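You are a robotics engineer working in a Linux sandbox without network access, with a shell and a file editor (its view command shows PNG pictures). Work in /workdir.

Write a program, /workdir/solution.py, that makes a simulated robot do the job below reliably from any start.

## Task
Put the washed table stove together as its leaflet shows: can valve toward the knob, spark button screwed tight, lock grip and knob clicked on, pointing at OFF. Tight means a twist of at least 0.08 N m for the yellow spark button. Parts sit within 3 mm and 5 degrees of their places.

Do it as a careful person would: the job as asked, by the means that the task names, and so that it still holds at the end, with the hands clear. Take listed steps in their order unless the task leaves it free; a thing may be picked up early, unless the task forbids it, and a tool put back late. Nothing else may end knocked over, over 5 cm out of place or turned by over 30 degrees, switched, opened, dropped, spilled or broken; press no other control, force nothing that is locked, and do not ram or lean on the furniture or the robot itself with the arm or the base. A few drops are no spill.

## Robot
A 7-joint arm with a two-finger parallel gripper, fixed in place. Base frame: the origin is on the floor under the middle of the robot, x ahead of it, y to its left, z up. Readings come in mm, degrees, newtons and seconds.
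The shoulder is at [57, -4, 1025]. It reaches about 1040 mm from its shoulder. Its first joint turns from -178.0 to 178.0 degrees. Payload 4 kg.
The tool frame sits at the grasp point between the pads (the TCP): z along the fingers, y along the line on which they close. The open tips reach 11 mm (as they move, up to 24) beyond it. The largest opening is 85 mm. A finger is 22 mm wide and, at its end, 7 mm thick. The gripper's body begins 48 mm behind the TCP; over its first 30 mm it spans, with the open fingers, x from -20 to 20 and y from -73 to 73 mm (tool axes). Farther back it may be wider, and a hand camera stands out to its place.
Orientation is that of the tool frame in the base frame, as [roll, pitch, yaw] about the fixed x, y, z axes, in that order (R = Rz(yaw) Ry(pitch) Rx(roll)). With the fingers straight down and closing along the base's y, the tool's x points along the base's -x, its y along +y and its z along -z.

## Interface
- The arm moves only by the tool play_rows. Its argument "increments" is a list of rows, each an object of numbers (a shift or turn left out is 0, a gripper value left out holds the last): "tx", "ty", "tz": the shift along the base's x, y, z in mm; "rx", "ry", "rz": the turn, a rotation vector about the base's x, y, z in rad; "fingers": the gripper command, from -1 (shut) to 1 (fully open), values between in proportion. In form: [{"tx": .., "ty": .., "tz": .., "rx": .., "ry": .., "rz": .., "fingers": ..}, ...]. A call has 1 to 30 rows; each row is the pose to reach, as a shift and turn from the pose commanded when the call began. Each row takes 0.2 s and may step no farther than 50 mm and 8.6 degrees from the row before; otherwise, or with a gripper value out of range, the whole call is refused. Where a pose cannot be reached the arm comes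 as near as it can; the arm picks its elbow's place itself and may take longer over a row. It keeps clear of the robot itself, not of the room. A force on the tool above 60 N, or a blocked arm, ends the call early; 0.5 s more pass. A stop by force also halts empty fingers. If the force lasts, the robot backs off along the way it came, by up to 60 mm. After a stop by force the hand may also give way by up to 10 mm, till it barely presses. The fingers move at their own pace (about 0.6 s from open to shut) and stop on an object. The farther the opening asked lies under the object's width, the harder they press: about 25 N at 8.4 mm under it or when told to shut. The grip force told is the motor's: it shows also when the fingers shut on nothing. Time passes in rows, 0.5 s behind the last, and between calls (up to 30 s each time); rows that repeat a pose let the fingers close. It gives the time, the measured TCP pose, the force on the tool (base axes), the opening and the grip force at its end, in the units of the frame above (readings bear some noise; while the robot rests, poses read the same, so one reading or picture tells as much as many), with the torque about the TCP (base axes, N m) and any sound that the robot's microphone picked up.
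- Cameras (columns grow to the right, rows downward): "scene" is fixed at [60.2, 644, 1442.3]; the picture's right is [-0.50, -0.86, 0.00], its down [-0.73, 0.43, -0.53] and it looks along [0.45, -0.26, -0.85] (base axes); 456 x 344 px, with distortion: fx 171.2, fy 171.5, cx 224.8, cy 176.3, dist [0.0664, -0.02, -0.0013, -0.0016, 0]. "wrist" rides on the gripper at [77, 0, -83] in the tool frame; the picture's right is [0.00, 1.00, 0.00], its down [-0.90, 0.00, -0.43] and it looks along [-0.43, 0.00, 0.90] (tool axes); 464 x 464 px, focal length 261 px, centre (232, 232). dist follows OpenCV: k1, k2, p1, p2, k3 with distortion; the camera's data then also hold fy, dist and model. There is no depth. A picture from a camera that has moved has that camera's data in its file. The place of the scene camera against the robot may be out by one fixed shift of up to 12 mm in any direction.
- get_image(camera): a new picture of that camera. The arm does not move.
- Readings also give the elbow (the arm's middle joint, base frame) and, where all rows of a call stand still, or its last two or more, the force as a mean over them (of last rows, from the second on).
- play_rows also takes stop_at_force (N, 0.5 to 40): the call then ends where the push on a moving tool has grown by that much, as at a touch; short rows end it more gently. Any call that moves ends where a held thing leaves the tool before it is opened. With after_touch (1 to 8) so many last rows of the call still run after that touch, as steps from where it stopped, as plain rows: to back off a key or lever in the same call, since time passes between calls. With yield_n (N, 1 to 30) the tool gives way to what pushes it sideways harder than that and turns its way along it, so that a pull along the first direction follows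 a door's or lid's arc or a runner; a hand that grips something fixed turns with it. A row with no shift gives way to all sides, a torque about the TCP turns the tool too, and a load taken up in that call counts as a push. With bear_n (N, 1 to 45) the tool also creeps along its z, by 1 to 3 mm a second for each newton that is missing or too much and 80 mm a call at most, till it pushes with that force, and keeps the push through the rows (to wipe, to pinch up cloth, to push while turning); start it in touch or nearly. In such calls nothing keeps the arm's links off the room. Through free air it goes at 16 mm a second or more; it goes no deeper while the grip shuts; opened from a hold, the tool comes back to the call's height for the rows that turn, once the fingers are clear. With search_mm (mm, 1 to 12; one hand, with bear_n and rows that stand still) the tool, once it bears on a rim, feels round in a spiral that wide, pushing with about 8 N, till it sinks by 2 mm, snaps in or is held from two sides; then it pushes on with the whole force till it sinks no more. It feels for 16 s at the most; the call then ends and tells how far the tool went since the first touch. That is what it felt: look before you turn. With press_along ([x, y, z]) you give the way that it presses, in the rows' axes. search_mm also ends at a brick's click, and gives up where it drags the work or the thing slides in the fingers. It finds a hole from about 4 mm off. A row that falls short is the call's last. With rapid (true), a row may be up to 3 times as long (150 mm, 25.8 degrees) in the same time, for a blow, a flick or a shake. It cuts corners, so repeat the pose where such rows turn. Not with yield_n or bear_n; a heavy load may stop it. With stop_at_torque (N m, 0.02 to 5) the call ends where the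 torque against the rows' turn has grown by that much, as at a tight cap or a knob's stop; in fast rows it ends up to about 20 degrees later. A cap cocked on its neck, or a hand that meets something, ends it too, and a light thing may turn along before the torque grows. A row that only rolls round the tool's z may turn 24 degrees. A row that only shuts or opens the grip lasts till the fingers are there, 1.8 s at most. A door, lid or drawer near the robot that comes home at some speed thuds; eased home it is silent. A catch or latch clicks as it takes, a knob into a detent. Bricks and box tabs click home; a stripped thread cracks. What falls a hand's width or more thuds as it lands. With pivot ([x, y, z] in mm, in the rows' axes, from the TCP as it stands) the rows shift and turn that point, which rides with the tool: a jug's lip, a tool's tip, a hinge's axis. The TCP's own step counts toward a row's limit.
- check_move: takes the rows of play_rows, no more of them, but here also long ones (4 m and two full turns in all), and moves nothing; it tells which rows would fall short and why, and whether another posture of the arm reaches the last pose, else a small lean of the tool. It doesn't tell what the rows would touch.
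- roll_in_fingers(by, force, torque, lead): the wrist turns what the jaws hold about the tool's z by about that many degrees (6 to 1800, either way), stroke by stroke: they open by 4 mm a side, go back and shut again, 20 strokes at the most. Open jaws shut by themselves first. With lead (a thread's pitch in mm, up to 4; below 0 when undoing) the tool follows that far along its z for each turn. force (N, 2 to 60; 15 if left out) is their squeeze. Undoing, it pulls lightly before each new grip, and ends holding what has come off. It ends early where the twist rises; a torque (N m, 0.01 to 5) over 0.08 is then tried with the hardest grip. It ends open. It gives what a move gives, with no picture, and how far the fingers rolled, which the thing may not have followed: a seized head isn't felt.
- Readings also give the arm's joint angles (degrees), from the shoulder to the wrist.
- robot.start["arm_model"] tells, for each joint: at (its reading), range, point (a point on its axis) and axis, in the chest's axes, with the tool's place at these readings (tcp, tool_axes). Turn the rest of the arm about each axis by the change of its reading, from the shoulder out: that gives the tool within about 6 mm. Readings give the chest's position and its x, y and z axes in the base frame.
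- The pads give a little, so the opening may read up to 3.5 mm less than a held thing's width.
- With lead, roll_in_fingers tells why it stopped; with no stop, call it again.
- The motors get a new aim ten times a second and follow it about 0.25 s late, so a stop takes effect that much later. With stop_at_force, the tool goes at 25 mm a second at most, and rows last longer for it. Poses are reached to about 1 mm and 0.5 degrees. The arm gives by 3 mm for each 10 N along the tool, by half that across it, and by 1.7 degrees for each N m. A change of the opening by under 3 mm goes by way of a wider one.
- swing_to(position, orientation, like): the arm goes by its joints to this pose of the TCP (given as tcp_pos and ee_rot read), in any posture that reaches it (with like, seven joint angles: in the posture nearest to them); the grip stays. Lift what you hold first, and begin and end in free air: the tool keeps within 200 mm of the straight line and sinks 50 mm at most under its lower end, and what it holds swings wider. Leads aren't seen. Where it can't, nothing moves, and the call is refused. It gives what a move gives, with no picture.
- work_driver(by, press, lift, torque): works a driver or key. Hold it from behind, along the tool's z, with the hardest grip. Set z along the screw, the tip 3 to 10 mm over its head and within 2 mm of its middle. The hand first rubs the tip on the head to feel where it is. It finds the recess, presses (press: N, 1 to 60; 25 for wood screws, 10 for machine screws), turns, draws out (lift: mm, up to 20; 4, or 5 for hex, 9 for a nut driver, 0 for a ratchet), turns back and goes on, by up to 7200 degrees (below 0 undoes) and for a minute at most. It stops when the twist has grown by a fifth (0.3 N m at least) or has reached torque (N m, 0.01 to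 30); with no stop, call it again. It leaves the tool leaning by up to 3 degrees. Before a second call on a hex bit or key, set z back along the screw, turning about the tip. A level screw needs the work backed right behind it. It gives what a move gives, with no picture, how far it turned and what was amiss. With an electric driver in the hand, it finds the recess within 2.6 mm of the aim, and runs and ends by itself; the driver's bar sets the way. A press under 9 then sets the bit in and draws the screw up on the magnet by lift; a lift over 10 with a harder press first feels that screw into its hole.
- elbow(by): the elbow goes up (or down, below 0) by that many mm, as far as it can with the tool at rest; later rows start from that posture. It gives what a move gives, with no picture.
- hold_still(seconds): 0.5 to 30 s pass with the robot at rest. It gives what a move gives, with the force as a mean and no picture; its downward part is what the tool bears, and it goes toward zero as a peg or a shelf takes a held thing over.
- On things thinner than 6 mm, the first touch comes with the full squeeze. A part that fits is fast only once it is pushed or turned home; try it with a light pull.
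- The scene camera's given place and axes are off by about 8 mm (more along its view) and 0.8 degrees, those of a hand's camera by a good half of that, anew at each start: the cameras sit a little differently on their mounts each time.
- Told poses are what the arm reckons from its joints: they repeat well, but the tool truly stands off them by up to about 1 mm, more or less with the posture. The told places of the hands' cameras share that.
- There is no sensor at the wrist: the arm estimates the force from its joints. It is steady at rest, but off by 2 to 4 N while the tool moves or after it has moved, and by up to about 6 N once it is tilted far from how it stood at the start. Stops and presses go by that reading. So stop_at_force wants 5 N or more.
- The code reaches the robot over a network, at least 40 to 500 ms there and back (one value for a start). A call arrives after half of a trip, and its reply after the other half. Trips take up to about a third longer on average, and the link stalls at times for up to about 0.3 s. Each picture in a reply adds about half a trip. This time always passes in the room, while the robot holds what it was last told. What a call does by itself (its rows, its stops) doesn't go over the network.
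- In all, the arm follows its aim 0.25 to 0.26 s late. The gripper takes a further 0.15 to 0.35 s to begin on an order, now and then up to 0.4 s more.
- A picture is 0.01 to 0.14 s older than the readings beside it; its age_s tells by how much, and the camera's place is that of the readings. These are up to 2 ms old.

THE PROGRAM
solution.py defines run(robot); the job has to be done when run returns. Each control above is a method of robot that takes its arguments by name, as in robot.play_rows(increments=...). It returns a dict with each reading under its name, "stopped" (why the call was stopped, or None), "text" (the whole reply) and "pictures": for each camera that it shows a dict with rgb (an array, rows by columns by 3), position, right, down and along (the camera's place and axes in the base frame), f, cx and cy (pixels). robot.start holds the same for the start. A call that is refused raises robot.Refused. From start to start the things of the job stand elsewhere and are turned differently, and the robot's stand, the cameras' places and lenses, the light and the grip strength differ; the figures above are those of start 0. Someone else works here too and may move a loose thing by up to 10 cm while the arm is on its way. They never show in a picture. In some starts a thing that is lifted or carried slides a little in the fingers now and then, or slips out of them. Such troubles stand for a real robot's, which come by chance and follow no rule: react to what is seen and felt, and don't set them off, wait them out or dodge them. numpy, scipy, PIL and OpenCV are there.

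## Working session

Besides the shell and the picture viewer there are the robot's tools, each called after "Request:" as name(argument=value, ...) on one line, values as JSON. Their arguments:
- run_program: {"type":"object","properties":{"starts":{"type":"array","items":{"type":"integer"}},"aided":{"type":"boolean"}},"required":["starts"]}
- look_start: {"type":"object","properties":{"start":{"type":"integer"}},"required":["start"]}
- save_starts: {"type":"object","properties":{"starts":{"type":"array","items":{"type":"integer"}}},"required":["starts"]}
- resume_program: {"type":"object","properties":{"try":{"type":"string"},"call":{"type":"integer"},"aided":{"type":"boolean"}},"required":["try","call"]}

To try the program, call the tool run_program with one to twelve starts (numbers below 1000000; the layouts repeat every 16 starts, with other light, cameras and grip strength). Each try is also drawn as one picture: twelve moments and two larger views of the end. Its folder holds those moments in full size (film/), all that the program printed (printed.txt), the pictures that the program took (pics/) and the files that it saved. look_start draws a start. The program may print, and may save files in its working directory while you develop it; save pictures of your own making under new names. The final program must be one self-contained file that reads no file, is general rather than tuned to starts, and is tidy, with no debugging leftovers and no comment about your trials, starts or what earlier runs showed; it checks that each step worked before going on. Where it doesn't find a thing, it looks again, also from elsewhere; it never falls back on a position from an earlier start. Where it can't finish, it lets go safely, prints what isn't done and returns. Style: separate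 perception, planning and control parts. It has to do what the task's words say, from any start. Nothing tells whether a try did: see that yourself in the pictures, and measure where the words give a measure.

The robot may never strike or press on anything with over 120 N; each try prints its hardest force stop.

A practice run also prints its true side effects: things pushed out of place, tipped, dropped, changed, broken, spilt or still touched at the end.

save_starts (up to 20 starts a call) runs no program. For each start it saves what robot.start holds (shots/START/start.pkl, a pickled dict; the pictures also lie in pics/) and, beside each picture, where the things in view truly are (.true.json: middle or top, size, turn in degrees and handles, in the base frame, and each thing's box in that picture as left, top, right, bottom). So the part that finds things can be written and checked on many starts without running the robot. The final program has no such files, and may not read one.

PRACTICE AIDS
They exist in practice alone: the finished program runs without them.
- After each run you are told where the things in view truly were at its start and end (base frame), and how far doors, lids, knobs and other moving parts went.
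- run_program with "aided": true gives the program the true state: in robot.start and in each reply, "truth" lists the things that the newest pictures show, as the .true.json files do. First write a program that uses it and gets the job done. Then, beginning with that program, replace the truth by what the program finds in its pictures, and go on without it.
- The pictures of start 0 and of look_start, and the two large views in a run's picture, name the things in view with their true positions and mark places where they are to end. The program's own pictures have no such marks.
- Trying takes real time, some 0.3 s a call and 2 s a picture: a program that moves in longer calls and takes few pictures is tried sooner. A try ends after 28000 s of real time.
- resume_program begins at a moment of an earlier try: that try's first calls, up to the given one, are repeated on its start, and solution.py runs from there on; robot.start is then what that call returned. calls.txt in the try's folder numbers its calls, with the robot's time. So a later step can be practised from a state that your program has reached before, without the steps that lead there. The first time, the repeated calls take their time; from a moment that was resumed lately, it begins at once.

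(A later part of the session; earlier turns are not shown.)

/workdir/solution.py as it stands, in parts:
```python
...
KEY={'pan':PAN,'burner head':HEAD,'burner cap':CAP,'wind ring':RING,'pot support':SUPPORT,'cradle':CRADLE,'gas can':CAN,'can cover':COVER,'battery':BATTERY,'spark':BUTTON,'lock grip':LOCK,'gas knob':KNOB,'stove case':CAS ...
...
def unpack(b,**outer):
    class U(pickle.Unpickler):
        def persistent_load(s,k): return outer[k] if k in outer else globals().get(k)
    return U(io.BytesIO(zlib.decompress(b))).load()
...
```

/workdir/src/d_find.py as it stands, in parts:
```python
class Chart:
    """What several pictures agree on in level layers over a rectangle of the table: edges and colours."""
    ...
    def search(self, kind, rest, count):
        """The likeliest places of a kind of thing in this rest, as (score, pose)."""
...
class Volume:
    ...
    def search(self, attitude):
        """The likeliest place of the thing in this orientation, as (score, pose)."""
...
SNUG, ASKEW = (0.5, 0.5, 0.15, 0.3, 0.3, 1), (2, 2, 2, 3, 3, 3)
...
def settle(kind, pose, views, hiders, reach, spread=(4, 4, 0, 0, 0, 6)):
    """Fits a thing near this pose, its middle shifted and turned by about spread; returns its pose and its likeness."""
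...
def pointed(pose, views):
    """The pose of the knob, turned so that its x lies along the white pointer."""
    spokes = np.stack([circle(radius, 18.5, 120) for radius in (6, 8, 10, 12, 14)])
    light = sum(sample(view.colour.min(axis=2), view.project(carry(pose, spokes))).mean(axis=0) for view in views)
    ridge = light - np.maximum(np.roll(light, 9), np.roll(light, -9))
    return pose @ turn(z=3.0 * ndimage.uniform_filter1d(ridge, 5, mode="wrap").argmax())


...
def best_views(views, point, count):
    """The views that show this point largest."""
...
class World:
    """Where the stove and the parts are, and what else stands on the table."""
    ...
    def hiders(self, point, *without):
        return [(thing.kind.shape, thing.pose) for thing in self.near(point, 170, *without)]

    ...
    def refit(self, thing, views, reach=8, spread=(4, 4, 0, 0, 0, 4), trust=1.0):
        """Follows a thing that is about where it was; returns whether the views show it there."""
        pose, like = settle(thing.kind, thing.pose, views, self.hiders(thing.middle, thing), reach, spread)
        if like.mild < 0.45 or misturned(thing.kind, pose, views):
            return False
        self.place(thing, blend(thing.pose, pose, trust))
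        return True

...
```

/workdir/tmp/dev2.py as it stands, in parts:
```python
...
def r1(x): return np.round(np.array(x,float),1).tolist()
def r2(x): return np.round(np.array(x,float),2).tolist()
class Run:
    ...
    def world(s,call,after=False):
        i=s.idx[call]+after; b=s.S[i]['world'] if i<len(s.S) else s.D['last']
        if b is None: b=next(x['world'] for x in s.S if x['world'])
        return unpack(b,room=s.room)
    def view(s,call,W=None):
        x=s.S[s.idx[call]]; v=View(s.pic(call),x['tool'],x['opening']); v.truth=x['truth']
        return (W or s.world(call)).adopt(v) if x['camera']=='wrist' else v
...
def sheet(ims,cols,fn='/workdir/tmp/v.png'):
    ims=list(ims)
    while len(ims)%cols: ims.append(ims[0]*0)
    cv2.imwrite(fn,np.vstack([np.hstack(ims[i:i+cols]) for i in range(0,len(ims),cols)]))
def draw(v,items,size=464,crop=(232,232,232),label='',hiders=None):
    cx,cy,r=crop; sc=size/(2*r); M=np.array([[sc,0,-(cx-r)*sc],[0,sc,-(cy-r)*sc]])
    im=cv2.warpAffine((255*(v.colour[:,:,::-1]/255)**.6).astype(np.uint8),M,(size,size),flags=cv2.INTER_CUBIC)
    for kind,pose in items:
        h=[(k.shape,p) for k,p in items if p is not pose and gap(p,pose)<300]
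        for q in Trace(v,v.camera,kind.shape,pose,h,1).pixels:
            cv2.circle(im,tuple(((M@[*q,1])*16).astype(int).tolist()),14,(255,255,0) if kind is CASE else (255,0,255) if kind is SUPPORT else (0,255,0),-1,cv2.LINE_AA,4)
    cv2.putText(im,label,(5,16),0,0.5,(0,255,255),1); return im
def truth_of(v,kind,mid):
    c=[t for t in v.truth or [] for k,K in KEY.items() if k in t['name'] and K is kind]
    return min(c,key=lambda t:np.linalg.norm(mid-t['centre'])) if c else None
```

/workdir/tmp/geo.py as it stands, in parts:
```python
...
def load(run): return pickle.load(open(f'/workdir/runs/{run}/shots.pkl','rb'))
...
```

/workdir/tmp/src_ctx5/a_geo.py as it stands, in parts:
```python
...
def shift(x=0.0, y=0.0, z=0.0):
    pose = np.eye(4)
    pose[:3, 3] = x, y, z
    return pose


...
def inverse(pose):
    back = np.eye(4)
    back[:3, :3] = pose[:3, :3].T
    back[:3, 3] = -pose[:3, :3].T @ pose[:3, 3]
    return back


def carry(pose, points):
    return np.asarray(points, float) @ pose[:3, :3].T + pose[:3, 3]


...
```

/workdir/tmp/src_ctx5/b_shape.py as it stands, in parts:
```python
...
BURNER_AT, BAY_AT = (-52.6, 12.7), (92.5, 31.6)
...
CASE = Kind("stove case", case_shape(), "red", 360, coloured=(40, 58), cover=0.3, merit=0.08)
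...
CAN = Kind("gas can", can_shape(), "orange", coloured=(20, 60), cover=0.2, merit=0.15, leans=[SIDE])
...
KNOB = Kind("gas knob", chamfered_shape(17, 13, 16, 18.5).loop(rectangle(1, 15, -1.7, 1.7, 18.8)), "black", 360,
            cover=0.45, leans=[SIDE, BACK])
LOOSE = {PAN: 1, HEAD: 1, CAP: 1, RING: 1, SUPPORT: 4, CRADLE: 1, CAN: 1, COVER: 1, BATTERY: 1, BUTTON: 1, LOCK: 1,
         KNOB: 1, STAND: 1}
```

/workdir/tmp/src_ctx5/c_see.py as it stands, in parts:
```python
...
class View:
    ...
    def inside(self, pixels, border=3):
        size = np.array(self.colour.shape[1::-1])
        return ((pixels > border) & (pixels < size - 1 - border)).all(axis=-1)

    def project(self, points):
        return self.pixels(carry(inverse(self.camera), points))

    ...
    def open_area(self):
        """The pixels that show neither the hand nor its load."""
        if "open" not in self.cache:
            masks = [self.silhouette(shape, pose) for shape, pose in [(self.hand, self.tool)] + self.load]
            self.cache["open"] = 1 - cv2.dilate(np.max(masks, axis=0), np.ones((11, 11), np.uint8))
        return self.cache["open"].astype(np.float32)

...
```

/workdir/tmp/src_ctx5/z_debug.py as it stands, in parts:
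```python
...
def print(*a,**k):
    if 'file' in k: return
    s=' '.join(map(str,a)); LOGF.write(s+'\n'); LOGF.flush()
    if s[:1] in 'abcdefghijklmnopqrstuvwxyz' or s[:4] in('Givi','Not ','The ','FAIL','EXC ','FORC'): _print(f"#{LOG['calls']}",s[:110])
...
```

```bash
cd /workdir && cat tmp/dev2.py tmp/t20.py tmp/t21.py tmp/judge.py lg.sh; ls runs | tail -20
```

```text
import pickle,sys,os,glob,json
for f in sorted(glob.glob('/workdir/src/[a-x]_*.py'))+['/workdir/src/y_pack.txt']: exec(open(f).read())
np.set_printoptions(precision=2,suppress=True,linewidth=200)
def r1(x): return np.round(np.array(x,float),1).tolist()
def r2(x): return np.round(np.array(x,float),2).tolist()
class Run:
    def __init__(s,name):
        s.dir=glob.glob(f'/workdir/runs/{name}*')[0]; s.D=pickle.load(open(s.dir+'/shots.pkl','rb')); s.S=s.D['shots']
        s.files=sorted((f for f in glob.glob(s.dir+'/pics/*.png') if not os.path.basename(f).startswith('000')),key=lambda f:int(os.path.basename(f).split('_')[0]))
        s.idx={x['call']:i for i,x in enumerate(s.S)}; s.room=None if s.D['room'] is None or s.D['room'] is False else s.D['room'].astype(float)
        s.calls=list(s.idx)
    def pic(s,call):
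        f=s.files[s.idx[call]]; d=json.load(open(f[:-4]+'.json')); d['rgb']=cv2.imread(f)[:,:,::-1].copy()
        assert np.abs(np.array(d['position'])-s.S[s.idx[call]]['told'][:3,3]).max()<0.3
        return d
    def world(s,call,after=False):
        i=s.idx[call]+after; b=s.S[i]['world'] if i<len(s.S) else s.D['last']
        if b is None: b=next(x['world'] for x in s.S if x['world'])
        return unpack(b,room=s.room)
    def view(s,call,W=None):
        x=s.S[s.idx[call]]; v=View(s.pic(call),x['tool'],x['opening']); v.truth=x['truth']
        return (W or s.world(call)).adopt(v) if x['camera']=='wrist' else v
    def job(s,call):
        return unpack(s.D['states'][max(k for k in s.D['states'] if k<=call)],room=s.room)
def sheet(ims,cols,fn='/workdir/tmp/v.png'):
    ims=list(ims)
    while len(ims)%cols: ims.append(ims[0]*0)
    cv2.imwrite(fn,np.vstack([np.hstack(ims[i:i+cols]) for i in range(0,len(ims),cols)]))
def draw(v,items,size=464,crop=(232,232,232),label='',hiders=None):
    cx,cy,r=crop; sc=size/(2*r); M=np.array([[sc,0,-(cx-r)*sc],[0,sc,-(cy-r)*sc]])
    im=cv2.warpAffine((255*(v.colour[:,:,::-1]/255)**.6).astype(np.uint8),M,(size,size),flags=cv2.INTER_CUBIC)
    for kind,pose in items:
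        h=[(k.shape,p) for k,p in items if p is not pose and gap(p,pose)<300]
        for q in Trace(v,v.camera,kind.shape,pose,h,1).pixels:
            cv2.circle(im,tuple(((M@[*q,1])*16).astype(int).tolist()),14,(255,255,0) if kind is CASE else (255,0,255) if kind is SUPPORT else (0,255,0),-1,cv2.LINE_AA,4)
    cv2.putText(im,label,(5,16),0,0.5,(0,255,255),1); return im
def truth_of(v,kind,mid):
    c=[t for t in v.truth or [] for k,K in KEY.items() if k in t['name'] and K is kind]
    return min(c,key=lambda t:np.linalg.norm(mid-t['centre'])) if c else None
# gather carries: (run, kind, grip view, thing pose, touch, [(call, view, hiders)])
from dev2 import *
def carries(prefix,kinds=None):
    for d in sorted(glob.glob(f'/workdir/runs/{prefix}*')):
        R=Run(os.path.basename(d)); Ws=[x['world'] and unpack(x['world'],room=None) for x in R.S]
        i=0
        while i<len(Ws)-1:
            if Ws[i] and not Ws[i].load and Ws[i+1].load and (kinds is None or Ws[i+1].load.thing.kind in kinds):
                L=Ws[i+1].load; v0=R.view(R.calls[i],Ws[i]); j=i+1; seq=[]
                while j<len(Ws) and Ws[j].load:
                    v=R.view(R.calls[j],Ws[j]); seq.append((R.calls[j],v,Ws[j].hiders(v.tool[:3,3]))); j+=1
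                yield d[-2:],R.calls[i],L,v0,seq
                i=j
            else: i+=1
def true_in_tool(v,kind,held):
    t=truth_of(v,kind,carry(v.tool@held,kind.middle))
    return (carry(inverse(v.tool),t['centre']),t['tilt']) if t else (np.full(3,np.nan),np.nan)
if __name__=='__main__':
    for name,c0,L,v0,seq in carries(sys.argv[1]):
        k=L.thing.kind; p0,_=true_in_tool(v0,k,L.held); out=[]
        for c,v,h in seq[:8]:
            p,tl=true_in_tool(v,k,L.held); d=v.tool[:3,:3]@(p-p0); out.append((c,r1(d),tl,round(tilt_of(v.tool@L.held))))
        if any(np.linalg.norm(d)>1.9 or abs(tl-t2)>1 for c,d,tl,t2 in out): print(name,k.name,c0,out)
# replay the tracker on recorded carries; real and made-up slides
from t20 import *
import time
kinds=[KINDS[k] for k in KINDS if any(w in k for w in sys.argv[2].split(','))] if len(sys.argv)>2 and sys.argv[2]!='all' else None
FIT=[]; old=Load.fit
def spy(s,*a): r=old(s,*a); FIT.append(r); return r
Load.fit=spy; rng=np.random.default_rng(0); E={}
def foot(k,held): return carry(held,(12,0,0) if k is SUPPORT else (0,0,0))
for name,c0,L0,v0,seq in carries(sys.argv[1],kinds):
    k=L0.thing.kind; th=Thing(k,v0.tool@L0.held); touch=L0.touch if hasattr(L0,'touch') else L0.pivot[:3,3]
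    L=Load(th,touch,v0); p0,_=true_in_tool(v0,k,L.held); out=[]; flag=False; slid=False
    for c,v,h in seq[:int(os.environ.get('N',8))]:
        FIT.clear(); L.follow(v,h); p,tl=true_in_tool(v,k,L.held); dt=(v.tool[:3,:3]@(p-p0))[2]; d=v.tool[:3,:3]@(carry(L.held,k.middle)-carry(L.gripped,k.middle))
        f=any(L.held is x[1] for x in FIT[2:]); bad=abs(tilt_of(v.tool@L.held)-tl)>1.8 or (k is not CAN and abs(d[2]-dt)>1.8); flag|=f or bad; slid|=dt<-2
        out.append(f"#{c}{'S' if f else ''}{'!' if bad else ''} {max(FIT[0][0],FIT[1][0]):.2f}/{max(x[0] for x in FIT[2:]):.2f} h{np.hypot(*d[:2]):.1f} z{d[2]:.1f}/{dt:.1f} t{tilt_of(v.tool@L.held):.0f}/{tl}")
    if flag: print(name,k.name,len(L.imprint.points),' | '.join(out),flush=True)
    if slid or len(seq)<2: continue
    for _ in range(int(os.environ.get('M',2))):
        L=Load(th,touch,v0); good=L.held; sl,sw=rng.uniform(2,7),rng.normal(0,3.5); v=seq[0][1]
        piv=shift(*touch)@turn(y=np.degrees(np.arctan2(-v.tool[2,0],-v.tool[2,2]))); L.held=L.gripped=inverse(piv@twist([rng.normal(0,.4),0,sl,0,sw,0])@inverse(piv))@good
        for c,v,h in seq[:2]: L.follow(v,h)
        e=v.tool[:3,:3]@(foot(k,L.held)-foot(k,good)); E.setdefault(k.name,[]).append((np.hypot(*e[:2]),abs(e[2]),angle_between(L.held,good)))
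        if np.hypot(*e[:2])>1.5: print('   synth',name,k.name,c0,len(L.imprint.points),r1([sl,sw]),'err',r1(e),round(angle_between(L.held,good),1))
for k,e in E.items(): e=np.array(e); print(k,len(e),'median',r2(np.median(e,0)),'p90',r2(np.percentile(e,90,0)),'max',r1(e.max(0)))
# judge.py run-prefix : last truth of each part in the stove frame against the nominal seats (aided runs)
from dev2 import *
for d in sorted(glob.glob(f'/workdir/runs/{sys.argv[1]}*')):
    R=Run(os.path.basename(d)); W=unpack(R.D['last'],room=R.room); out=[]
    last={}
    for x in R.S:
        for t in x['truth'] or []: last[t['name'],t.get('id',t.get('key',''))]=t
    C=W.case.pose
    for th in W.things:
        if not th.seat: continue
        host={CAP:shift(*BURNER_AT,DECK),RING:shift(*BURNER_AT,DECK)}.get(th.kind)
        if th.kind is SUPPORT: host=next(t for t in W.things if t.kind is PAN).seat.pose
        want=C@(host if host is not None else np.eye(4))@th.seat.pose; mid=carry(want,th.kind.middle); best=None
        for x in R.S:
            for t in x['truth'] or []:
                if any(k in t['name'] and K is th.kind for k,K in KEY.items()) and np.linalg.norm(mid-t['centre'])<25: best=t
        if not best: out.append(th.kind.name[-5:]+':?'); continue
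        e=C[:3,:3].T@(np.array(best['centre'])-mid); dy=wrap(best['yaw']-yaw_of(want),th.kind.period) if th.kind.period else 0
        out.append(f"{th.kind.name[-4:]}({e[0]:.1f},{e[1]:.1f},{e[2]:.1f}|{best['tilt']-tilt_of(want):.0f},{dy:.0f})"+('!' if np.linalg.norm(e)>2.2 or abs(dy)>3 else ''))
    print(d[-7:],' '.join(out).replace('-0.0','0').replace('0.0','0').replace('-0,','0,').replace('-0)','0)'))
#!/bin/bash
# lg.sh run [from to]: events, or all lines between two calls
f=$(ls -d /workdir/runs/$1* | head -1)/log.txt
if [ -n "$2" ]; then awk -v a=$2 -v b=$3 '/^ #[0-9]+/{n=substr($1,2)+0} n>=a&&n<=b' $f | cut -c1-${W:-190}
else grep -v "^ #\|^   [a-z]\|^  insert\|REFIT burner head False .0.0" $f | uniq | sed 's/np.float64//g' | cut -c1-${W:-190}; fi
013_start8
014_start8
015_start8
016_start1
016_start2
016_start3
016_start4
017_start2
018_start16
018_start17
018_start19
018_start21
018_start22
018_start23
018_start25
018_start26
018_start27
018_start28
018_start29
018_start31
```

```bash
cd /workdir/tmp && export OMP_NUM_THREADS=1 && (time N=4 M=1 timeout 560 python t21.py 018 pan,head,cap,ring,cradle > t21a.txt 2>&1 &  N=4 M=1 timeout 560 python t21.py 018 "gas can,cover,battery,button,lock,knob" > t21b.txt 2>&1; wait); cut -c1-220 t21a.txt t21b.txt
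```

```text
16 burner head 167 #79 0.72/0.75 h0.0 z-0.0/0.1 t0/1 | #81 0.71/0.74 h0.0 z-0.0/-0.7 t0/1 | #84S 0.64/0.78 h0.8 z-1.0/-0.4 t0/1
   synth 21 burner head 56 163 [2.4, 4.6] err [1.5, -1.5, 2.6] 4.6
   synth 29 drip pan 33 399 [6.1, -0.4] err [1.6, 0.2, -2.0] 0.6
drip pan 12 median [0.12, 0.4, 0.38] p90 [0.65, 1.27, 0.59] max [1.7, 2.0, 1.8]
burner head 12 median [0.28, 0.33, 0.56] p90 [1.33, 2.03, 2.94] max [2.1, 2.6, 4.6]
burner cap 12 median [0.25, 0.31, 0.33] p90 [0.44, 0.54, 0.75] max [0.5, 0.7, 0.8]
wind ring 12 median [0.07, 0.14, 0.24] p90 [0.16, 0.47, 0.35] max [0.2, 0.6, 0.7]
can cradle 11 median [0.07, 0.06, 0.13] p90 [0.55, 0.55, 0.34] max [1.0, 0.9, 0.4]
17 can cover 91 #293 0.87/0.88 h0.0 z-0.0/-0.7 t0/0 | #295 0.87/0.88 h0.0 z-0.0/-1.1 t0/0 | #298S 0.58/0.83 h1.2 z-0.5/-0.1 t4/4 | #301S 0.45/0.82 h2.1 z-1.0/-0.5 t4/4
21 can cover 133 #276S 0.63/0.76 h0.6 z-0.7/-1.0 t0/0 | #278 0.78/0.78 h0.6 z-0.7/-1.0 t0/1 | #281S 0.59/0.76 h1.1 z-0.5/-1.2 t0/0
21 can cover 98 #303 0.85/0.85 h0.0 z-0.0/-0.8 t0/0 | #305 0.84/0.84 h0.0 z-0.0/-0.9 t0/0 | #308S 0.57/0.79 h0.6 z0.1/-1.0 t0/0
25 can cover 133 #327! 0.77/0.81 h0.1 z-0.0/-3.0 t0/0 | #329! 0.73/0.74 h0.1 z-0.1/-2.7 t0/1 | #332S 0.50/0.69 h0.9 z-2.5/-2.2 t4/4 | #335S 0.49/0.67 h1.4 z-2.2/-2.6 t3/3
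25 lock grip 71 #437 0.84/0.84 h0.0 z0.0/-0.6 t0/0 | #439 0.71/0.71 h0.0 z0.0/0.1 t0/0 | #442 0.65/0.66 h0.0 z0.0/-0.5 t0/1 | #445! 0.64/0.66 h0.1 z0.0/-0.7 t0/3
27 can cover 94 #301 0.84/0.86 h0.0 z-0.0/-0.7 t0/0 | #303 0.86/0.87 h0.0 z-0.0/-0.5 t0/0 | #306S 0.29/0.79 h0.8 z-0.2/-0.6 t4/4 | #309S 0.62/0.77 h1.8 z-0.8/-0.6 t4/4
27 battery 96 #331 0.76/0.77 h0.0 z0.0/-0.3 t0/1 | #333! 0.73/0.73 h0.0 z0.0/0.2 t0/2 | #336 0.74/0.82 h0.0 z0.0/0.3 t0/1 | #339 0.77/0.78 h0.0 z0.0/0.4 t1/1
27 spark button 104 #360 0.84/0.84 h0.0 z0.0/-0.2 t0/0 | #362 0.84/0.84 h0.0 z0.0/-0.4 t0/0 | #365S 0.47/0.82 h0.4 z0.3/0.0 t6/6 | #368 0.79/0.83 h0.4 z0.3/-0.5 t0/2
   synth 29 battery 300 87 [6.3, -0.2] err [1.8, -2.6, 0.3] 4.7
gas can 11 median [0.04, 0.14, 0.13] p90 [0.41, 0.26, 0.3] max [0.6, 0.8, 0.4]
can cover 11 median [0.1, 0.17, 0.2] p90 [0.66, 0.84, 0.59] max [1.4, 2.6, 2.6]
battery 10 median [0.31, 0.34, 0.11] p90 [1.45, 0.62, 2.65] max [3.2, 0.6, 4.7]
spark button 11 median [0.11, 0.16, 0.09] p90 [0.25, 0.28, 0.23] max [0.5, 0.6, 0.3]
lock grip 11 median [0.2, 0.21, 0.19] p90 [0.55, 0.54, 0.46] max [0.7, 0.8, 0.5]
gas knob 11 median [0.11, 0.08, 0.27] p90 [0.26, 0.29, 0.45] max [0.5, 0.3, 0.6]
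real	1m9.019s
user	1m8.396s
sys	0m0.246s
```

```bash
cd /workdir/tmp && cat > t22.py <<'EOF'
# replay the survey of recorded runs; list the merit of each true thing and the best false one
from dev2 import *
import time
def survey_views(R):
    n=next(i for i,x in enumerate(R.S) if x['world'] and unpack(x['world'],room=None).things)
    W=R.world(R.calls[n]); W0=World(W.mount,W.case.pose)
    return W0,[R.view(c,W0) for c,x in zip(R.calls[:n],R.S) if x['camera']=='wrist']
if __name__=='__main__':
  for name in sys.argv[1:]:
    R=Run(name); W,views=survey_views(R); T={}
    for v in views:
        for t in v.truth or []: T[t['name'],tuple(np.round(np.array(t['centre'])/5))]=t
    chart=Chart(views,W.case.pose@shift(50,-50),640,360); print(name,len(views))
    for kind in LOOSE:
        found=sorted((pair for rest in kind.usual_rests for pair in chart.search(kind,rest,8)),key=lambda p:-p[0]); out=[]
        for rank,(score,pose) in enumerate(found[:8]):
            vs=best_views(views,carry(pose,kind.middle),4)
            if not vs: continue
            if kind is KNOB: pose=pointed(settle(kind,pose,vs,W.hiders(pose[:3,3]),3)[0],vs)
            pose,like=settle(kind,pose,vs,W.hiders(pose[:3,3]),3); mid=carry(pose,kind.middle)
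            true=any(k in t['name'] and K is kind and np.linalg.norm(mid-t['centre'])<8 for t in T.values() for k,K in KEY.items())
            if true or score*like.strict>0.6*kind.merit: out.append(f"{'T' if true else 'f'}{rank}:{score:.2f}*{like.edges:.2f}*{like.colour:.2f}={score*like.strict:.2f}/{len(vs)}")
        print('  ',kind.name,kind.merit,*out)
EOF
export OMP_NUM_THREADS=1; (timeout 560 python t22.py 018_start19 018_start21 > a.txt 2>&1 & timeout 560 python t22.py 018_start25 018_start16 > b.txt 2>&1; wait); cut -c1-230 a.txt b.txt
```

```text
018_start19 12
   drip pan 0.2 T0:0.59*0.76*1.00=0.45/4
   burner head 0.2 T0:0.53*0.84*1.00=0.45/3 T1:0.49*0.57*1.00=0.28/3 f2:0.47*0.53*1.00=0.25/3
   burner cap 0.2 T0:0.62*0.79*1.00=0.49/4
   wind ring 0.2 T0:0.76*0.66*1.00=0.50/4
   pot support 0.2 T0:0.56*0.83*1.00=0.46/4 T1:0.52*0.83*1.00=0.43/4 T2:0.51*0.78*1.00=0.39/2 T3:0.46*0.82*1.00=0.38/4
   can cradle 0.13 T0:0.37*0.77*1.00=0.29/4
   gas can 0.15 T0:0.34*0.74*1.00=0.26/3
   can cover 0.15 T0:0.48*0.70*1.00=0.34/4
   battery 0.09 T0:0.21*0.65*0.04=0.01/1
   spark button 0.2 T0:0.61*0.80*1.00=0.49/4
   lock grip 0.2 T0:0.45*0.70*1.00=0.32/4
   gas knob 0.2 T0:0.55*0.76*1.00=0.42/4
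   drying stand 0.2 f0:0.57*0.75*1.00=0.42/4
018_start21 12
   drip pan 0.2 T0:0.57*0.87*1.00=0.50/4
   burner head 0.2 T0:0.42*0.74*1.00=0.31/3 T5:0.26*0.48*1.00=0.13/3
   burner cap 0.2 T0:0.53*0.87*1.00=0.46/4
   wind ring 0.2 T0:0.75*0.82*1.00=0.61/3
   pot support 0.2 T0:0.50*0.88*1.00=0.44/4 T1:0.48*0.82*1.00=0.40/4 T2:0.43*0.85*1.00=0.36/4 T3:0.36*0.85*1.00=0.31/4
   can cradle 0.13 T0:0.42*0.83*1.00=0.35/4 f1:0.27*0.30*1.00=0.08/3 f3:0.24*0.34*1.00=0.08/2 f5:0.22*0.37*1.00=0.08/1
   gas can 0.15 T0:0.34*0.82*1.00=0.28/4
   can cover 0.15 T0:0.48*0.78*1.00=0.37/4 f1:0.31*0.37*1.00=0.12/4 f4:0.25*0.40*1.00=0.10/4 f5:0.23*0.41*1.00=0.09/1
   battery 0.09 T0:0.33*0.88*1.00=0.29/4
   spark button 0.2 T0:0.64*0.82*1.00=0.52/4
   lock grip 0.2 T0:0.32*0.62*0.94=0.19/4
   gas knob 0.2 T0:0.53*0.74*1.00=0.39/2 f1:0.33*0.44*0.90=0.13/4
   drying stand 0.2 T0:0.50*0.80*1.00=0.40/3
018_start25 12
   drip pan 0.2 T0:0.58*0.80*1.00=0.47/4
   burner head 0.2 T0:0.49*0.83*1.00=0.41/4 T1:0.45*0.56*1.00=0.25/4 T2:0.42*0.51*1.00=0.21/3 f3:0.32*0.40*1.00=0.13/1
   burner cap 0.2 T0:0.62*0.81*1.00=0.51/4
   wind ring 0.2 T0:0.72*0.67*1.00=0.48/3
   pot support 0.2 T0:0.47*0.74*1.00=0.35/1 T1:0.46*0.83*1.00=0.38/4 T2:0.44*0.74*1.00=0.33/4 T3:0.39*0.63*1.00=0.24/2
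   can cradle 0.13 T0:0.34*0.79*0.94=0.25/4
   gas can 0.15 T0:0.36*0.64*0.65=0.15/2
   can cover 0.15 T0:0.49*0.75*1.00=0.37/4
   battery 0.09 T0:0.37*0.85*1.00=0.32/2
   spark button 0.2 T0:0.64*0.71*1.00=0.45/2
   lock grip 0.2 T0:0.44*0.69*1.00=0.30/4
   gas knob 0.2 T0:0.53*0.85*1.00=0.45/1
   drying stand 0.2 f0:0.48*0.75*1.00=0.36/4
018_start16 12
   drip pan 0.2 T0:0.56*0.82*1.00=0.46/4
   burner head 0.2 T0:0.40*0.80*1.00=0.32/3 f1:0.32*0.46*1.00=0.15/3
   burner cap 0.2 T0:0.58*0.88*1.00=0.51/3
   wind ring 0.2 T0:0.72*0.78*1.00=0.56/2
   pot support 0.2 T0:0.52*0.84*1.00=0.44/1 T1:0.52*0.86*1.00=0.44/4 T2:0.48*0.83*1.00=0.40/4 T3:0.45*0.80*1.00=0.37/2 f4:0.29*0.41*1.00=0.12/2
   can cradle 0.13 T0:0.35*0.82*1.00=0.29/4
   gas can 0.15 T0:0.37*0.78*1.00=0.29/4 f2:0.24*0.41*1.00=0.10/2
   can cover 0.15 T0:0.49*0.81*1.00=0.40/4 f1:0.33*0.32*1.00=0.10/4
   battery 0.09 T0:0.24*0.86*0.80=0.17/1
   spark button 0.2 T0:0.66*0.80*1.00=0.53/4
   lock grip 0.2 T0:0.55*0.79*1.00=0.43/3
   gas knob 0.2 T0:0.53*0.79*1.00=0.42/1 f1:0.33*0.38*1.00=0.13/3
   drying stand 0.2 f0:0.56*0.75*1.00=0.43/4
```

```bash
cd /workdir && for s in 16 17 19 21 22 25 26 27 28 29 31; do grep -h "PLAN.*gas can\|gas can True\|gas can False" runs/018_start$s/log.txt | grep -v "refit" | cut -c1-170; done; cd tmp; python judge.py 018 | grep -o "^[a-z0-9]* \| can([^)]*)" | paste - -
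```

```text
PLAN #277 gas can 8s cost 2.4 grip 0.0 w65/85 lean 65>25 tilt 0>90 drop 10  [216.6, -157.7, 64.8]
   REFIT gas can False [0.29, 0.05] [2.0, -2.6, 0.0, 0.0, 0.0, 0.0] err [-2.6, 6.4, -0.5] tilt 0.0/0
PLAN #293 gas can 7s cost 3.0 grip 0.0 w65/85 lean 60>30 tilt 0>90 drop 10  [224.5, -160.8, 64.8]
  insert gas can True 3 calls
   sits gas can True [0.8, 1.0] [2.5, 1.8] [0.81, 1.0] [2.6, 2.0] err [0.8, 2.1, 0.9] tilt 90.0/90
PLAN #255 gas can 8s cost 1.4 grip 0.0 w65/85 lean 70>20 tilt 0>90 drop 10  [303.8, -82.3, 64.8]
  insert gas can True 3 calls
   sits gas can True [0.9, 1.0] [0.7, 0.1] [0.9, 1.0] [1.0, 0.1] err [-0.4, -0.8, 1.2] tilt 90.0/90
PLAN #246 gas can 5s cost 0.8 grip 0.0 w65/85 lean 70>20 tilt 0>90 drop 10  [257.8, -118.5, 64.8]
  insert gas can True 3 calls
   sits gas can True [0.83, 1.0] [1.6, 0.2] [0.89, 1.0] [2.0, 1.0] err [0.6, -1.2, 1.2] tilt 90.0/91
PLAN #237 gas can 6s cost 1.2 grip 0.0 w65/85 lean 65>25 tilt 0>90 drop 10  [254.7, -115.3, 64.8]
  insert gas can True 3 calls
   sits gas can True [0.88, 1.0] [1.3, 0.1] [0.87, 1.0] [1.5, 0.4] err [-0.9, -0.1, 1.1] tilt 90.0/90
PLAN #263 gas can 8s cost 1.4 grip 0.0 w65/85 lean 70>20 tilt 0>90 drop 10  [268.7, -142.0, 64.8]
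  insert gas can True 3 calls
   SITS gas can False [0.89, 1.0] [2.8, 0.4] [0.88, 1.0] [3.1, 0.3] err [0.9, 2.0, -0.0] tilt 90.0/90
   RECOVER gas can True 2s seats [np.float64(0.83)] [(0.85, 90), (0.85, 90), (0.84, 90), (0.84, 90), (0.66, 89), (0.45, 85)] at [92.7, 29.0, 44.8] err [-1.0, -0.3, -0.3] 
   SITS gas can False [0.83, 1.0] [2.7, 0.2] [0.84, 1.0] [2.9, 0.2] err [0.8, 1.8, -0.0] tilt 90.0/90
   RECOVER gas can True 2s seats [np.float64(0.83)] [(0.85, 90), (0.85, 90), (0.84, 90), (0.84, 90), (0.66, 89), (0.45, 85)] at [92.7, 29.0, 44.8] err [-1.0, -0.3, -0.3] 
   RECOVER gas can False 4s seats [np.float64(0.0)] [(0.1, 39), (0.09, 63), (0.06, 63), (0.05, 41), (0.04, 58), (0.02, 119)] at [-0.3, -0.3, 64.8] err [-82.6, 271.8, -0.3
   RECOVER gas can False 3s seats [np.float64(0.0)] [(0.07, 128), (0.07, 33), (0.06, 120), (0.05, 128), (0.04, 39), (0.04, 114)] at [-0.0, -0.1, 64.8] err [-82.6, 271.8, 
   RECOVER gas can False 4s seats [np.float64(0.0)] [(0.06, 90), (0.06, 90), (0.06, 90), (0.06, 90), (0.02, 35), (0.02, 38)] at [-0.7, 0.1, 64.8] err [-82.6, 271.8, -0.3]
   RECOVER gas can True 2s seats [np.float64(0.0)] [(0.78, 0), (0.78, 0), (0.78, 0), (0.34, 7), (0.28, 98), (0.26, 11)] at [239.7, -154.6, 64.8] err [0.3, -0.6, -0.3] til
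PLAN #272 gas can 22s cost 4.6 grip 0.0 w65/85 lean 70>20 tilt 0>90 drop 10  [239.7, -154.6, 64.8]
   REFIT gas can False [0.45, 1.0] [-0.0, 0.2, -0.0, 0.0, -0.0, 0.0] err [0.5, 0.1, -0.3] tilt 0.0/0
   RECOVER gas can True 1s seats [np.float64(0.0)] [(0.82, 0), (0.82, 0), (0.82, 0), (0.82, 0), (0.82, 0), (0.29, 12)] at [235.3, -137.5, 64.8] err [0.8, 0.2, -0.3] tilt 
PLAN #291 gas can 23s cost 4.7 grip 0.3 w65/85 lean 70>20 tilt 0>90 drop 10  [235.3, -137.5, 64.8]
  insert gas can True 3 calls
   sits gas can True [0.86, 1.0] [1.9, 1.2] [0.86, 1.0] [2.1, 1.2] err [2.7, 1.2, 1.0] tilt 90.0/90
PLAN #266 gas can 9s cost 2.3 grip 0.3 w65/85 lean 70>20 tilt 0>90 drop 10  [248.8, -162.6, 64.8]
  insert gas can True 3 calls
   sits gas can True [0.87, 1.0] [1.6, 0.3] [0.89, 1.0] [1.7, 0.4] err [2.2, 0.1, 0.7] tilt 90.0/90
PLAN #263 gas can 7s cost 0.8 grip 0.0 w65/85 lean 70>20 tilt 0>90 drop 10  [238.5, -78.3, 64.8]
  insert gas can True 3 calls
   sits gas can True [0.88, 1.0] [1.6, 1.2] [0.89, 1.0] [1.8, 1.3] err [0.2, 0.6, 0.6] tilt 90.0/90
PLAN #252 gas can 6s cost 0.8 grip 0.0 w65/85 lean 70>20 tilt 0>90 drop 10  [228.4, -136.6, 64.8]
  insert gas can True 3 calls
   sits gas can True [0.85, 1.0] [1.5, 0.1] [0.86, 1.0] [1.6, 0.1] err [0.2, -0.1, -0.4] tilt 90.0/90
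PLAN #245 gas can 7s cost 0.9 grip 0.0 w65/85 lean 65>25 tilt 0>90 drop 10  [247.2, -171.2, 64.8]
  insert gas can True 3 calls
   sits gas can True [0.9, 1.0] [1.1, 0.2] [0.91, 1.0] [1.3, 0.2] err [-0.3, 2.2, 0.5] tilt 90.0/90
PLAN #493 gas can 6s cost 0.8 grip 0.0 w65/85 lean 70>20 tilt 0>90 drop 10  [198.8, -163.1, 64.8]
  insert gas can True 3 calls
   sits gas can True [0.9, 1.0] [1.9, 1.0] [0.91, 1.0] [2.1, 1.1] err [-1.4, 1.2, 1.3] tilt 90.0/90
start16 	 can(-0.1,-3.1,-0.9|0,0)
start17 	 can(0,0.5,-1.2|0,0)
start19 	 can(-1.2,0.7,-2.2|1,0)
start21 	 can(0.3,0.5,-1.1|0,0)
start22 	 can(-0.1,-2.8,0|0,0)
start23 	start25 
 can(-0.7,-3.5,-1.0|0,0)	start26 
 can(-1.0,-1.8,-0.7|0,0)	start27 
 can(0.3,-0.5,-0.6|0,0)	start28 
 can(-0.5,-1.1,0.4|0,0)	start29 
 can(1.7,-1.6,-0.5|0,0)	start31 
 can(1.1,-0.5,-1.3|0,0)	
```

```bash
cd /workdir && ls runs/018_start16 runs/018_start16/film; head -c 1500 runs/018_start16/printed.txt; cd tmp; python - <<'EOF'
from dev2 import *
R=Run('018_start16'); 
for t in R.S[-1]['truth']: print(t)
EOF
cat ../start0/pics/000_scene.json | head -c 600; ls ../start0/pics ../shots/0
```

```text
runs/018_start16:
calls.txt
film
film.png
log.txt
pics
printed.txt
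shots.pkl
solution.py

runs/018_start16/film:
00_0s.png
01_29s.png
02_63s.png
03_107s.png
04_163s.png
05_206s.png
06_268s.png
07_341s.png
08_427s.png
09_588s.png
10_782s.png
11_919s.png
#29 drip pan: it is not where it was
#192 pot support: the fingers did not get hold of it
#281 gas can: it is not where it was
#459 end: cpu 116 wall 1499 rss 291
{'name': 'red stove case', 'centre': [446.0, 595.0, 777.0], 'size': [290.0, 210.0, 74.0], 'yaw': -48.0, 'tilt': 0, 'foot_top_z': [740.0, 814.0]}
{'name': 'steel drip pan', 'centre': [419.0, 642.0, 807.0], 'size': [172.0, 172.0, 18.0], 'yaw': -138.0, 'tilt': 0, 'foot_top_z': [798.0, 816.0]}
{'name': 'grey burner head', 'centre': [420.0, 642.0, 815.0], 'size': [54.0, 54.0, 34.0], 'yaw': 83.0, 'tilt': 0, 'foot_top_z': [798.0, 832.0]}
{'name': 'brass burner cap', 'centre': [420.0, 643.0, 834.0], 'size': [52.0, 52.0, 16.0], 'yaw': 108.0, 'tilt': 0, 'foot_top_z': [826.0, 842.0]}
{'name': 'black wind ring', 'centre': [418.0, 641.0, 815.0], 'size': [88.0, 88.0, 26.0], 'yaw': 105.0, 'tilt': 0, 'foot_top_z': [802.0, 828.0]}
{'name': 'pot support', 'centre': [486.0, 638.0, 826.0], 'size': [58.0, 12.0, 48.0], 'yaw': -2.0, 'tilt': 0, 'foot_top_z': [802.0, 850.0]}
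{'name': 'pot support', 'centre': [352.0, 645.0, 826.0], 'size': [58.0, 12.0, 48.0], 'yaw': 178.0, 'tilt': 0, 'foot_top_z': [802.0, 850.0]}
{'name': 'pot support', 'centre': [422.0, 709.0, 826.0], 'size': [58.0, 12.0, 48.0], 'yaw': 88.0, 'tilt': 0, 'foot_top_z': [802.0, 850.0]}
{'name': 'pot support', 'centre': [416.0, 575.0, 826.0], 'size': [58.0, 12.0, 48.0], 'yaw': -93.0, 'tilt': 0, 'foot_top_z': [802.0, 850.0]}
{'name': 'grey can cradle', 'centre': [531.0, 547.0, 763.0], 'size': [90.0, 132.0, 28.0], 'yaw': -47.0, 'tilt': 0, 'foot_top_z': [749.0, 776.0]}
{'name': 'orange gas can', 'centre': [530.0, 545.0, 784.0], 'size': [65.0, 65.0, 130.0], 'yaw': 134.0, 'tilt': 90, 'foot_top_z': [745.0, 823.0]}
{'name': 'black can cover', 'centre': [532.0, 548.0, 816.0], 'size': [97.0, 140.0, 45.0], 'yaw': 132.0, 'tilt': 0, 'foot_top_z': [794.0, 839.0]}
{'name': 'green battery', 'centre': [433.0, 499.0, 795.0], 'size': [14.0, 14.0, 50.0], 'yaw': 141.0, 'tilt': 0, 'foot_top_z': [770.0, 820.0]}
{'name': 'gas knob', 'centre': [473.0, 457.0, 808.0], 'size': [34.0, 34.0, 19.0], 'yaw': -48.0, 'tilt': 0, 'foot_top_z': [798.0, 817.0]}
{'name': 'blue lock grip', 'centre': [378.0, 530.0, 811.0], 'size': [20.0, 20.0, 25.0], 'yaw': -110.0, 'tilt': 0, 'foot_top_z': [798.0, 823.0]}
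{'name': 'yellow spark button', 'centre': [433.0, 499.0, 812.0], 'size': [28.0, 28.0, 27.0], 'yaw': -58.0, 'tilt': 0, 'foot_top_z': [798.0, 825.0]}
{"position": [60.2, 644.0, 1442.3], "right": [-0.504, -0.8637, 0.0], "down": [-0.735, 0.4289, -0.5253], "along": [0.4537, -0.2647, -0.8509], "f": 171.2, "cx": 224.8, "cy": 176.3, "fy": 171.5, "dist": [0.0664, -0.02, -0.0013, -0.0016, 0], "model": "radial", "age_s": 0.114}../shots/0:
pics
start.pkl

../start0/pics:
000_scene.json
000_scene.png
000_wrist.json
000_wrist.png
```

View /workdir/runs/018_start16/film.png

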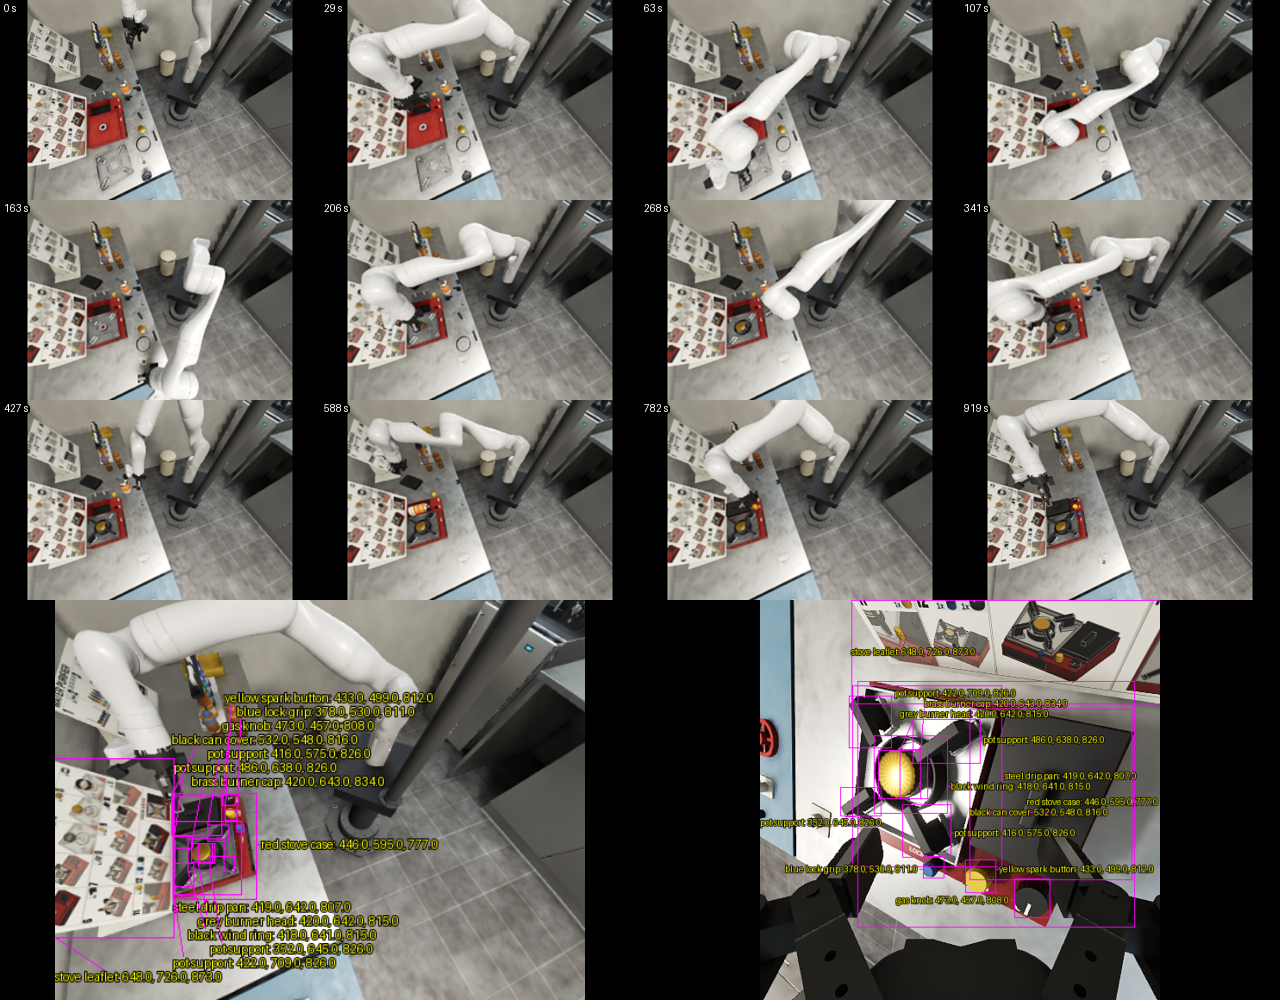

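```bash
cd /workdir/tmp && cat > t23.py <<'EOF'
from dev2 import *
ims=[]
for d in sorted(glob.glob('/workdir/runs/018*')):
    R=Run(os.path.basename(d)); Ws=[x['world'] and unpack(x['world'],room=None) for x in R.S]
    for i in range(1,len(Ws)):
        if Ws[i-1] and Ws[i-1].load and Ws[i-1].load.thing.kind is CAN and not Ws[i].load:
            W=Ws[i]; v=R.view(R.calls[i],W); can=next(t for t in W.things if t.kind is CAN); seat=inverse(W.case.pose)@can.pose
            W.refit(W.case,[v],5,(0.5,0.5,0,0,0,0.2),1.0); C=W.case.pose; nom=C@seat; mid=carry(nom,CAN.middle); out=[]
            for spread in ((2,2,0.3,0.3,0.3,0.5),ASKEW):
                p,l=settle(CAN,nom,[v],W.hiders(mid,can),6,spread); out.append(r1(C[:3,:3].T@(carry(p,CAN.middle)-mid)))
            t=truth_of(v,CAN,mid); tc=truth_of(v,CASE,mid)
            tr=C[:3,:3].T@(np.array(t['centre'])-tc['centre'])+[0,0,37]-[*BAY_AT,45.1]
            vb=R.view(R.calls[i-1]); tb=truth_of(vb,CAN,mid); before=C[:3,:3].T@(np.array(tb['centre'])-tc['centre'])+[0,0,37]-[*BAY_AT,45.1]
            print(d[-2:],R.calls[i],out,'true',r1(tr),'before',r1(before),tb['tilt'],'tool lean y',r2(C[:3,:3].T@v.tool[:3,2]),'cam y',round((C[:3,:3].T@v.tool[:3,0])[1]))
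            ims.append(draw(v,[(CAN,p),(CASE,C)],310,label=d[-2:]))
sheet(ims,4)
EOF
OMP_NUM_THREADS=1 timeout 500 python t23.py
```

```text
16 322 [[0.7, -2.8, -0.6], [0.7, -2.2, -1.2]] true [1.7, -2.4, -1.1] before [0.2, -1.0, 10.9] 90 tool lean y [0.0, 0.49, -0.87] cam y -1
17 279 [[0.7, -0.2, -0.3], [0.7, -0.2, -0.6]] true [0.2, 0.3, -1.1] before [0.2, 0.3, 8.9] 90 tool lean y [0.0, 0.34, -0.94] cam y 1
19 270 [[-1.6, -0.3, -0.4], [-1.6, -0.1, -0.9]] true [-2.5, 1.0, -1.1] before [-0.4, 0.3, 7.9] 90 tool lean y [0.0, 0.34, -0.94] cam y 1
21 262 [[0.7, -1.1, -0.2], [0.7, -1.1, -0.4]] true [0.7, -0.2, -1.1] before [-0.7, -0.2, 8.9] 90 tool lean y [0.0, 0.42, -0.91] cam y 1
22 287 [[0.2, -3.0, -0.4], [0.1, -2.9, -0.8]] true [0.0, -2.2, -1.1] before [-0.7, -0.1, 9.9] 90 tool lean y [0.0, 0.37, -0.93] cam y 1
25 315 [[-0.1, -2.0, -0.1], [-0.1, -2.0, -0.2]] true [0.0, -1.5, -1.1] before [0.9, 0.6, 7.9] 89 tool lean y [-0.0, 0.34, -0.94] cam y 1
26 291 [[-0.4, -1.5, -0.3], [-0.4, -1.5, -0.6]] true [-0.7, -1.4, -1.1] before [-0.0, 0.7, 8.9] 90 tool lean y [0.0, 0.34, -0.94] cam y 1
27 289 [[0.4, -1.7, -0.2], [0.4, -1.8, -0.5]] true [0.6, -0.8, -1.1] before [-0.8, -0.8, 10.9] 90 tool lean y [0.0, 0.34, -0.94] cam y 1
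28 276 [[-0.2, -1.5, 0.1], [-0.2, -1.5, 0.3]] true [-0.2, -0.1, -0.1] before [-0.9, -0.8, 9.9] 90 tool lean y [0.0, 0.34, -0.94] cam y 1
29 270 [[0.5, -1.0, -0.3], [0.5, -1.0, -0.6]] true [1.1, -1.0, -1.1] before [0.4, -0.3, 9.9] 90 tool lean y [0.0, 0.42, -0.91] cam y 1
31 517 [[1.5, -1.3, -0.2], [1.5, -1.2, -0.4]] true [2.3, -1.2, -1.1] before [1.0, 0.4, 8.9] 90 tool lean y [-0.0, 0.34, -0.94] cam y 1
```

```bash
cd /workdir/tmp && cat > t24.py <<'EOF'
from t22 import *
ims=[]
for name in ('018_start19','018_start16'):
    R=Run(name); W,views=survey_views(R)
    t=next(t for x in R.S for t in x['truth'] or [] if 'battery' in t['name']); c=np.array(t['centre']); print(t,carry(inverse(W.case.pose),c))
    for k,v in enumerate(views):
        p=v.project(c)
        if v.inside(p,-5):
            print(name,k,p,v.open_area()[int(np.clip(p[1],0,463)),int(np.clip(p[0],0,463))])
            ims.append(draw(v,[],300,(p[0],p[1],70),f'{name[-2:]} {k}'))
sheet(ims,4)
EOF
OMP_NUM_THREADS=1 timeout 500 python t24.py
```

```text
{'name': 'green battery', 'centre': [416.0, 250.0, 765.0], 'size': [14.0, 14.0, 50.0], 'yaw': 20.0, 'tilt': 0, 'foot_top_z': [740.0, 790.0]} [ 211.53 -261.95   24.9 ]
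018_start19 4 [308.56 405.82] 0.0
018_start19 5 [245.27 410.8 ] 0.0
018_start19 7 [ 97.37 372.28] 0.0
018_start19 8 [230.18 273.98] 1.0
018_start19 9 [393.52 340.04] 0.0
{'name': 'green battery', 'centre': [301.0, 382.0, 765.0], 'size': [14.0, 14.0, 50.0], 'yaw': 35.0, 'tilt': 0, 'foot_top_z': [740.0, 790.0]} [  59.28 -250.48   25.2 ]
018_start16 0 [245.98 425.68] 0.0
018_start16 1 [241.48 416.51] 0.0
018_start16 4 [216.36 415.68] 0.0
018_start16 5 [121.8  402.91] 0.0
018_start16 8 [112.24 265.91] 0.0
018_start16 9 [290.25 286.88] 1.0
018_start16 10 [402.54 447.64] 0.0
```

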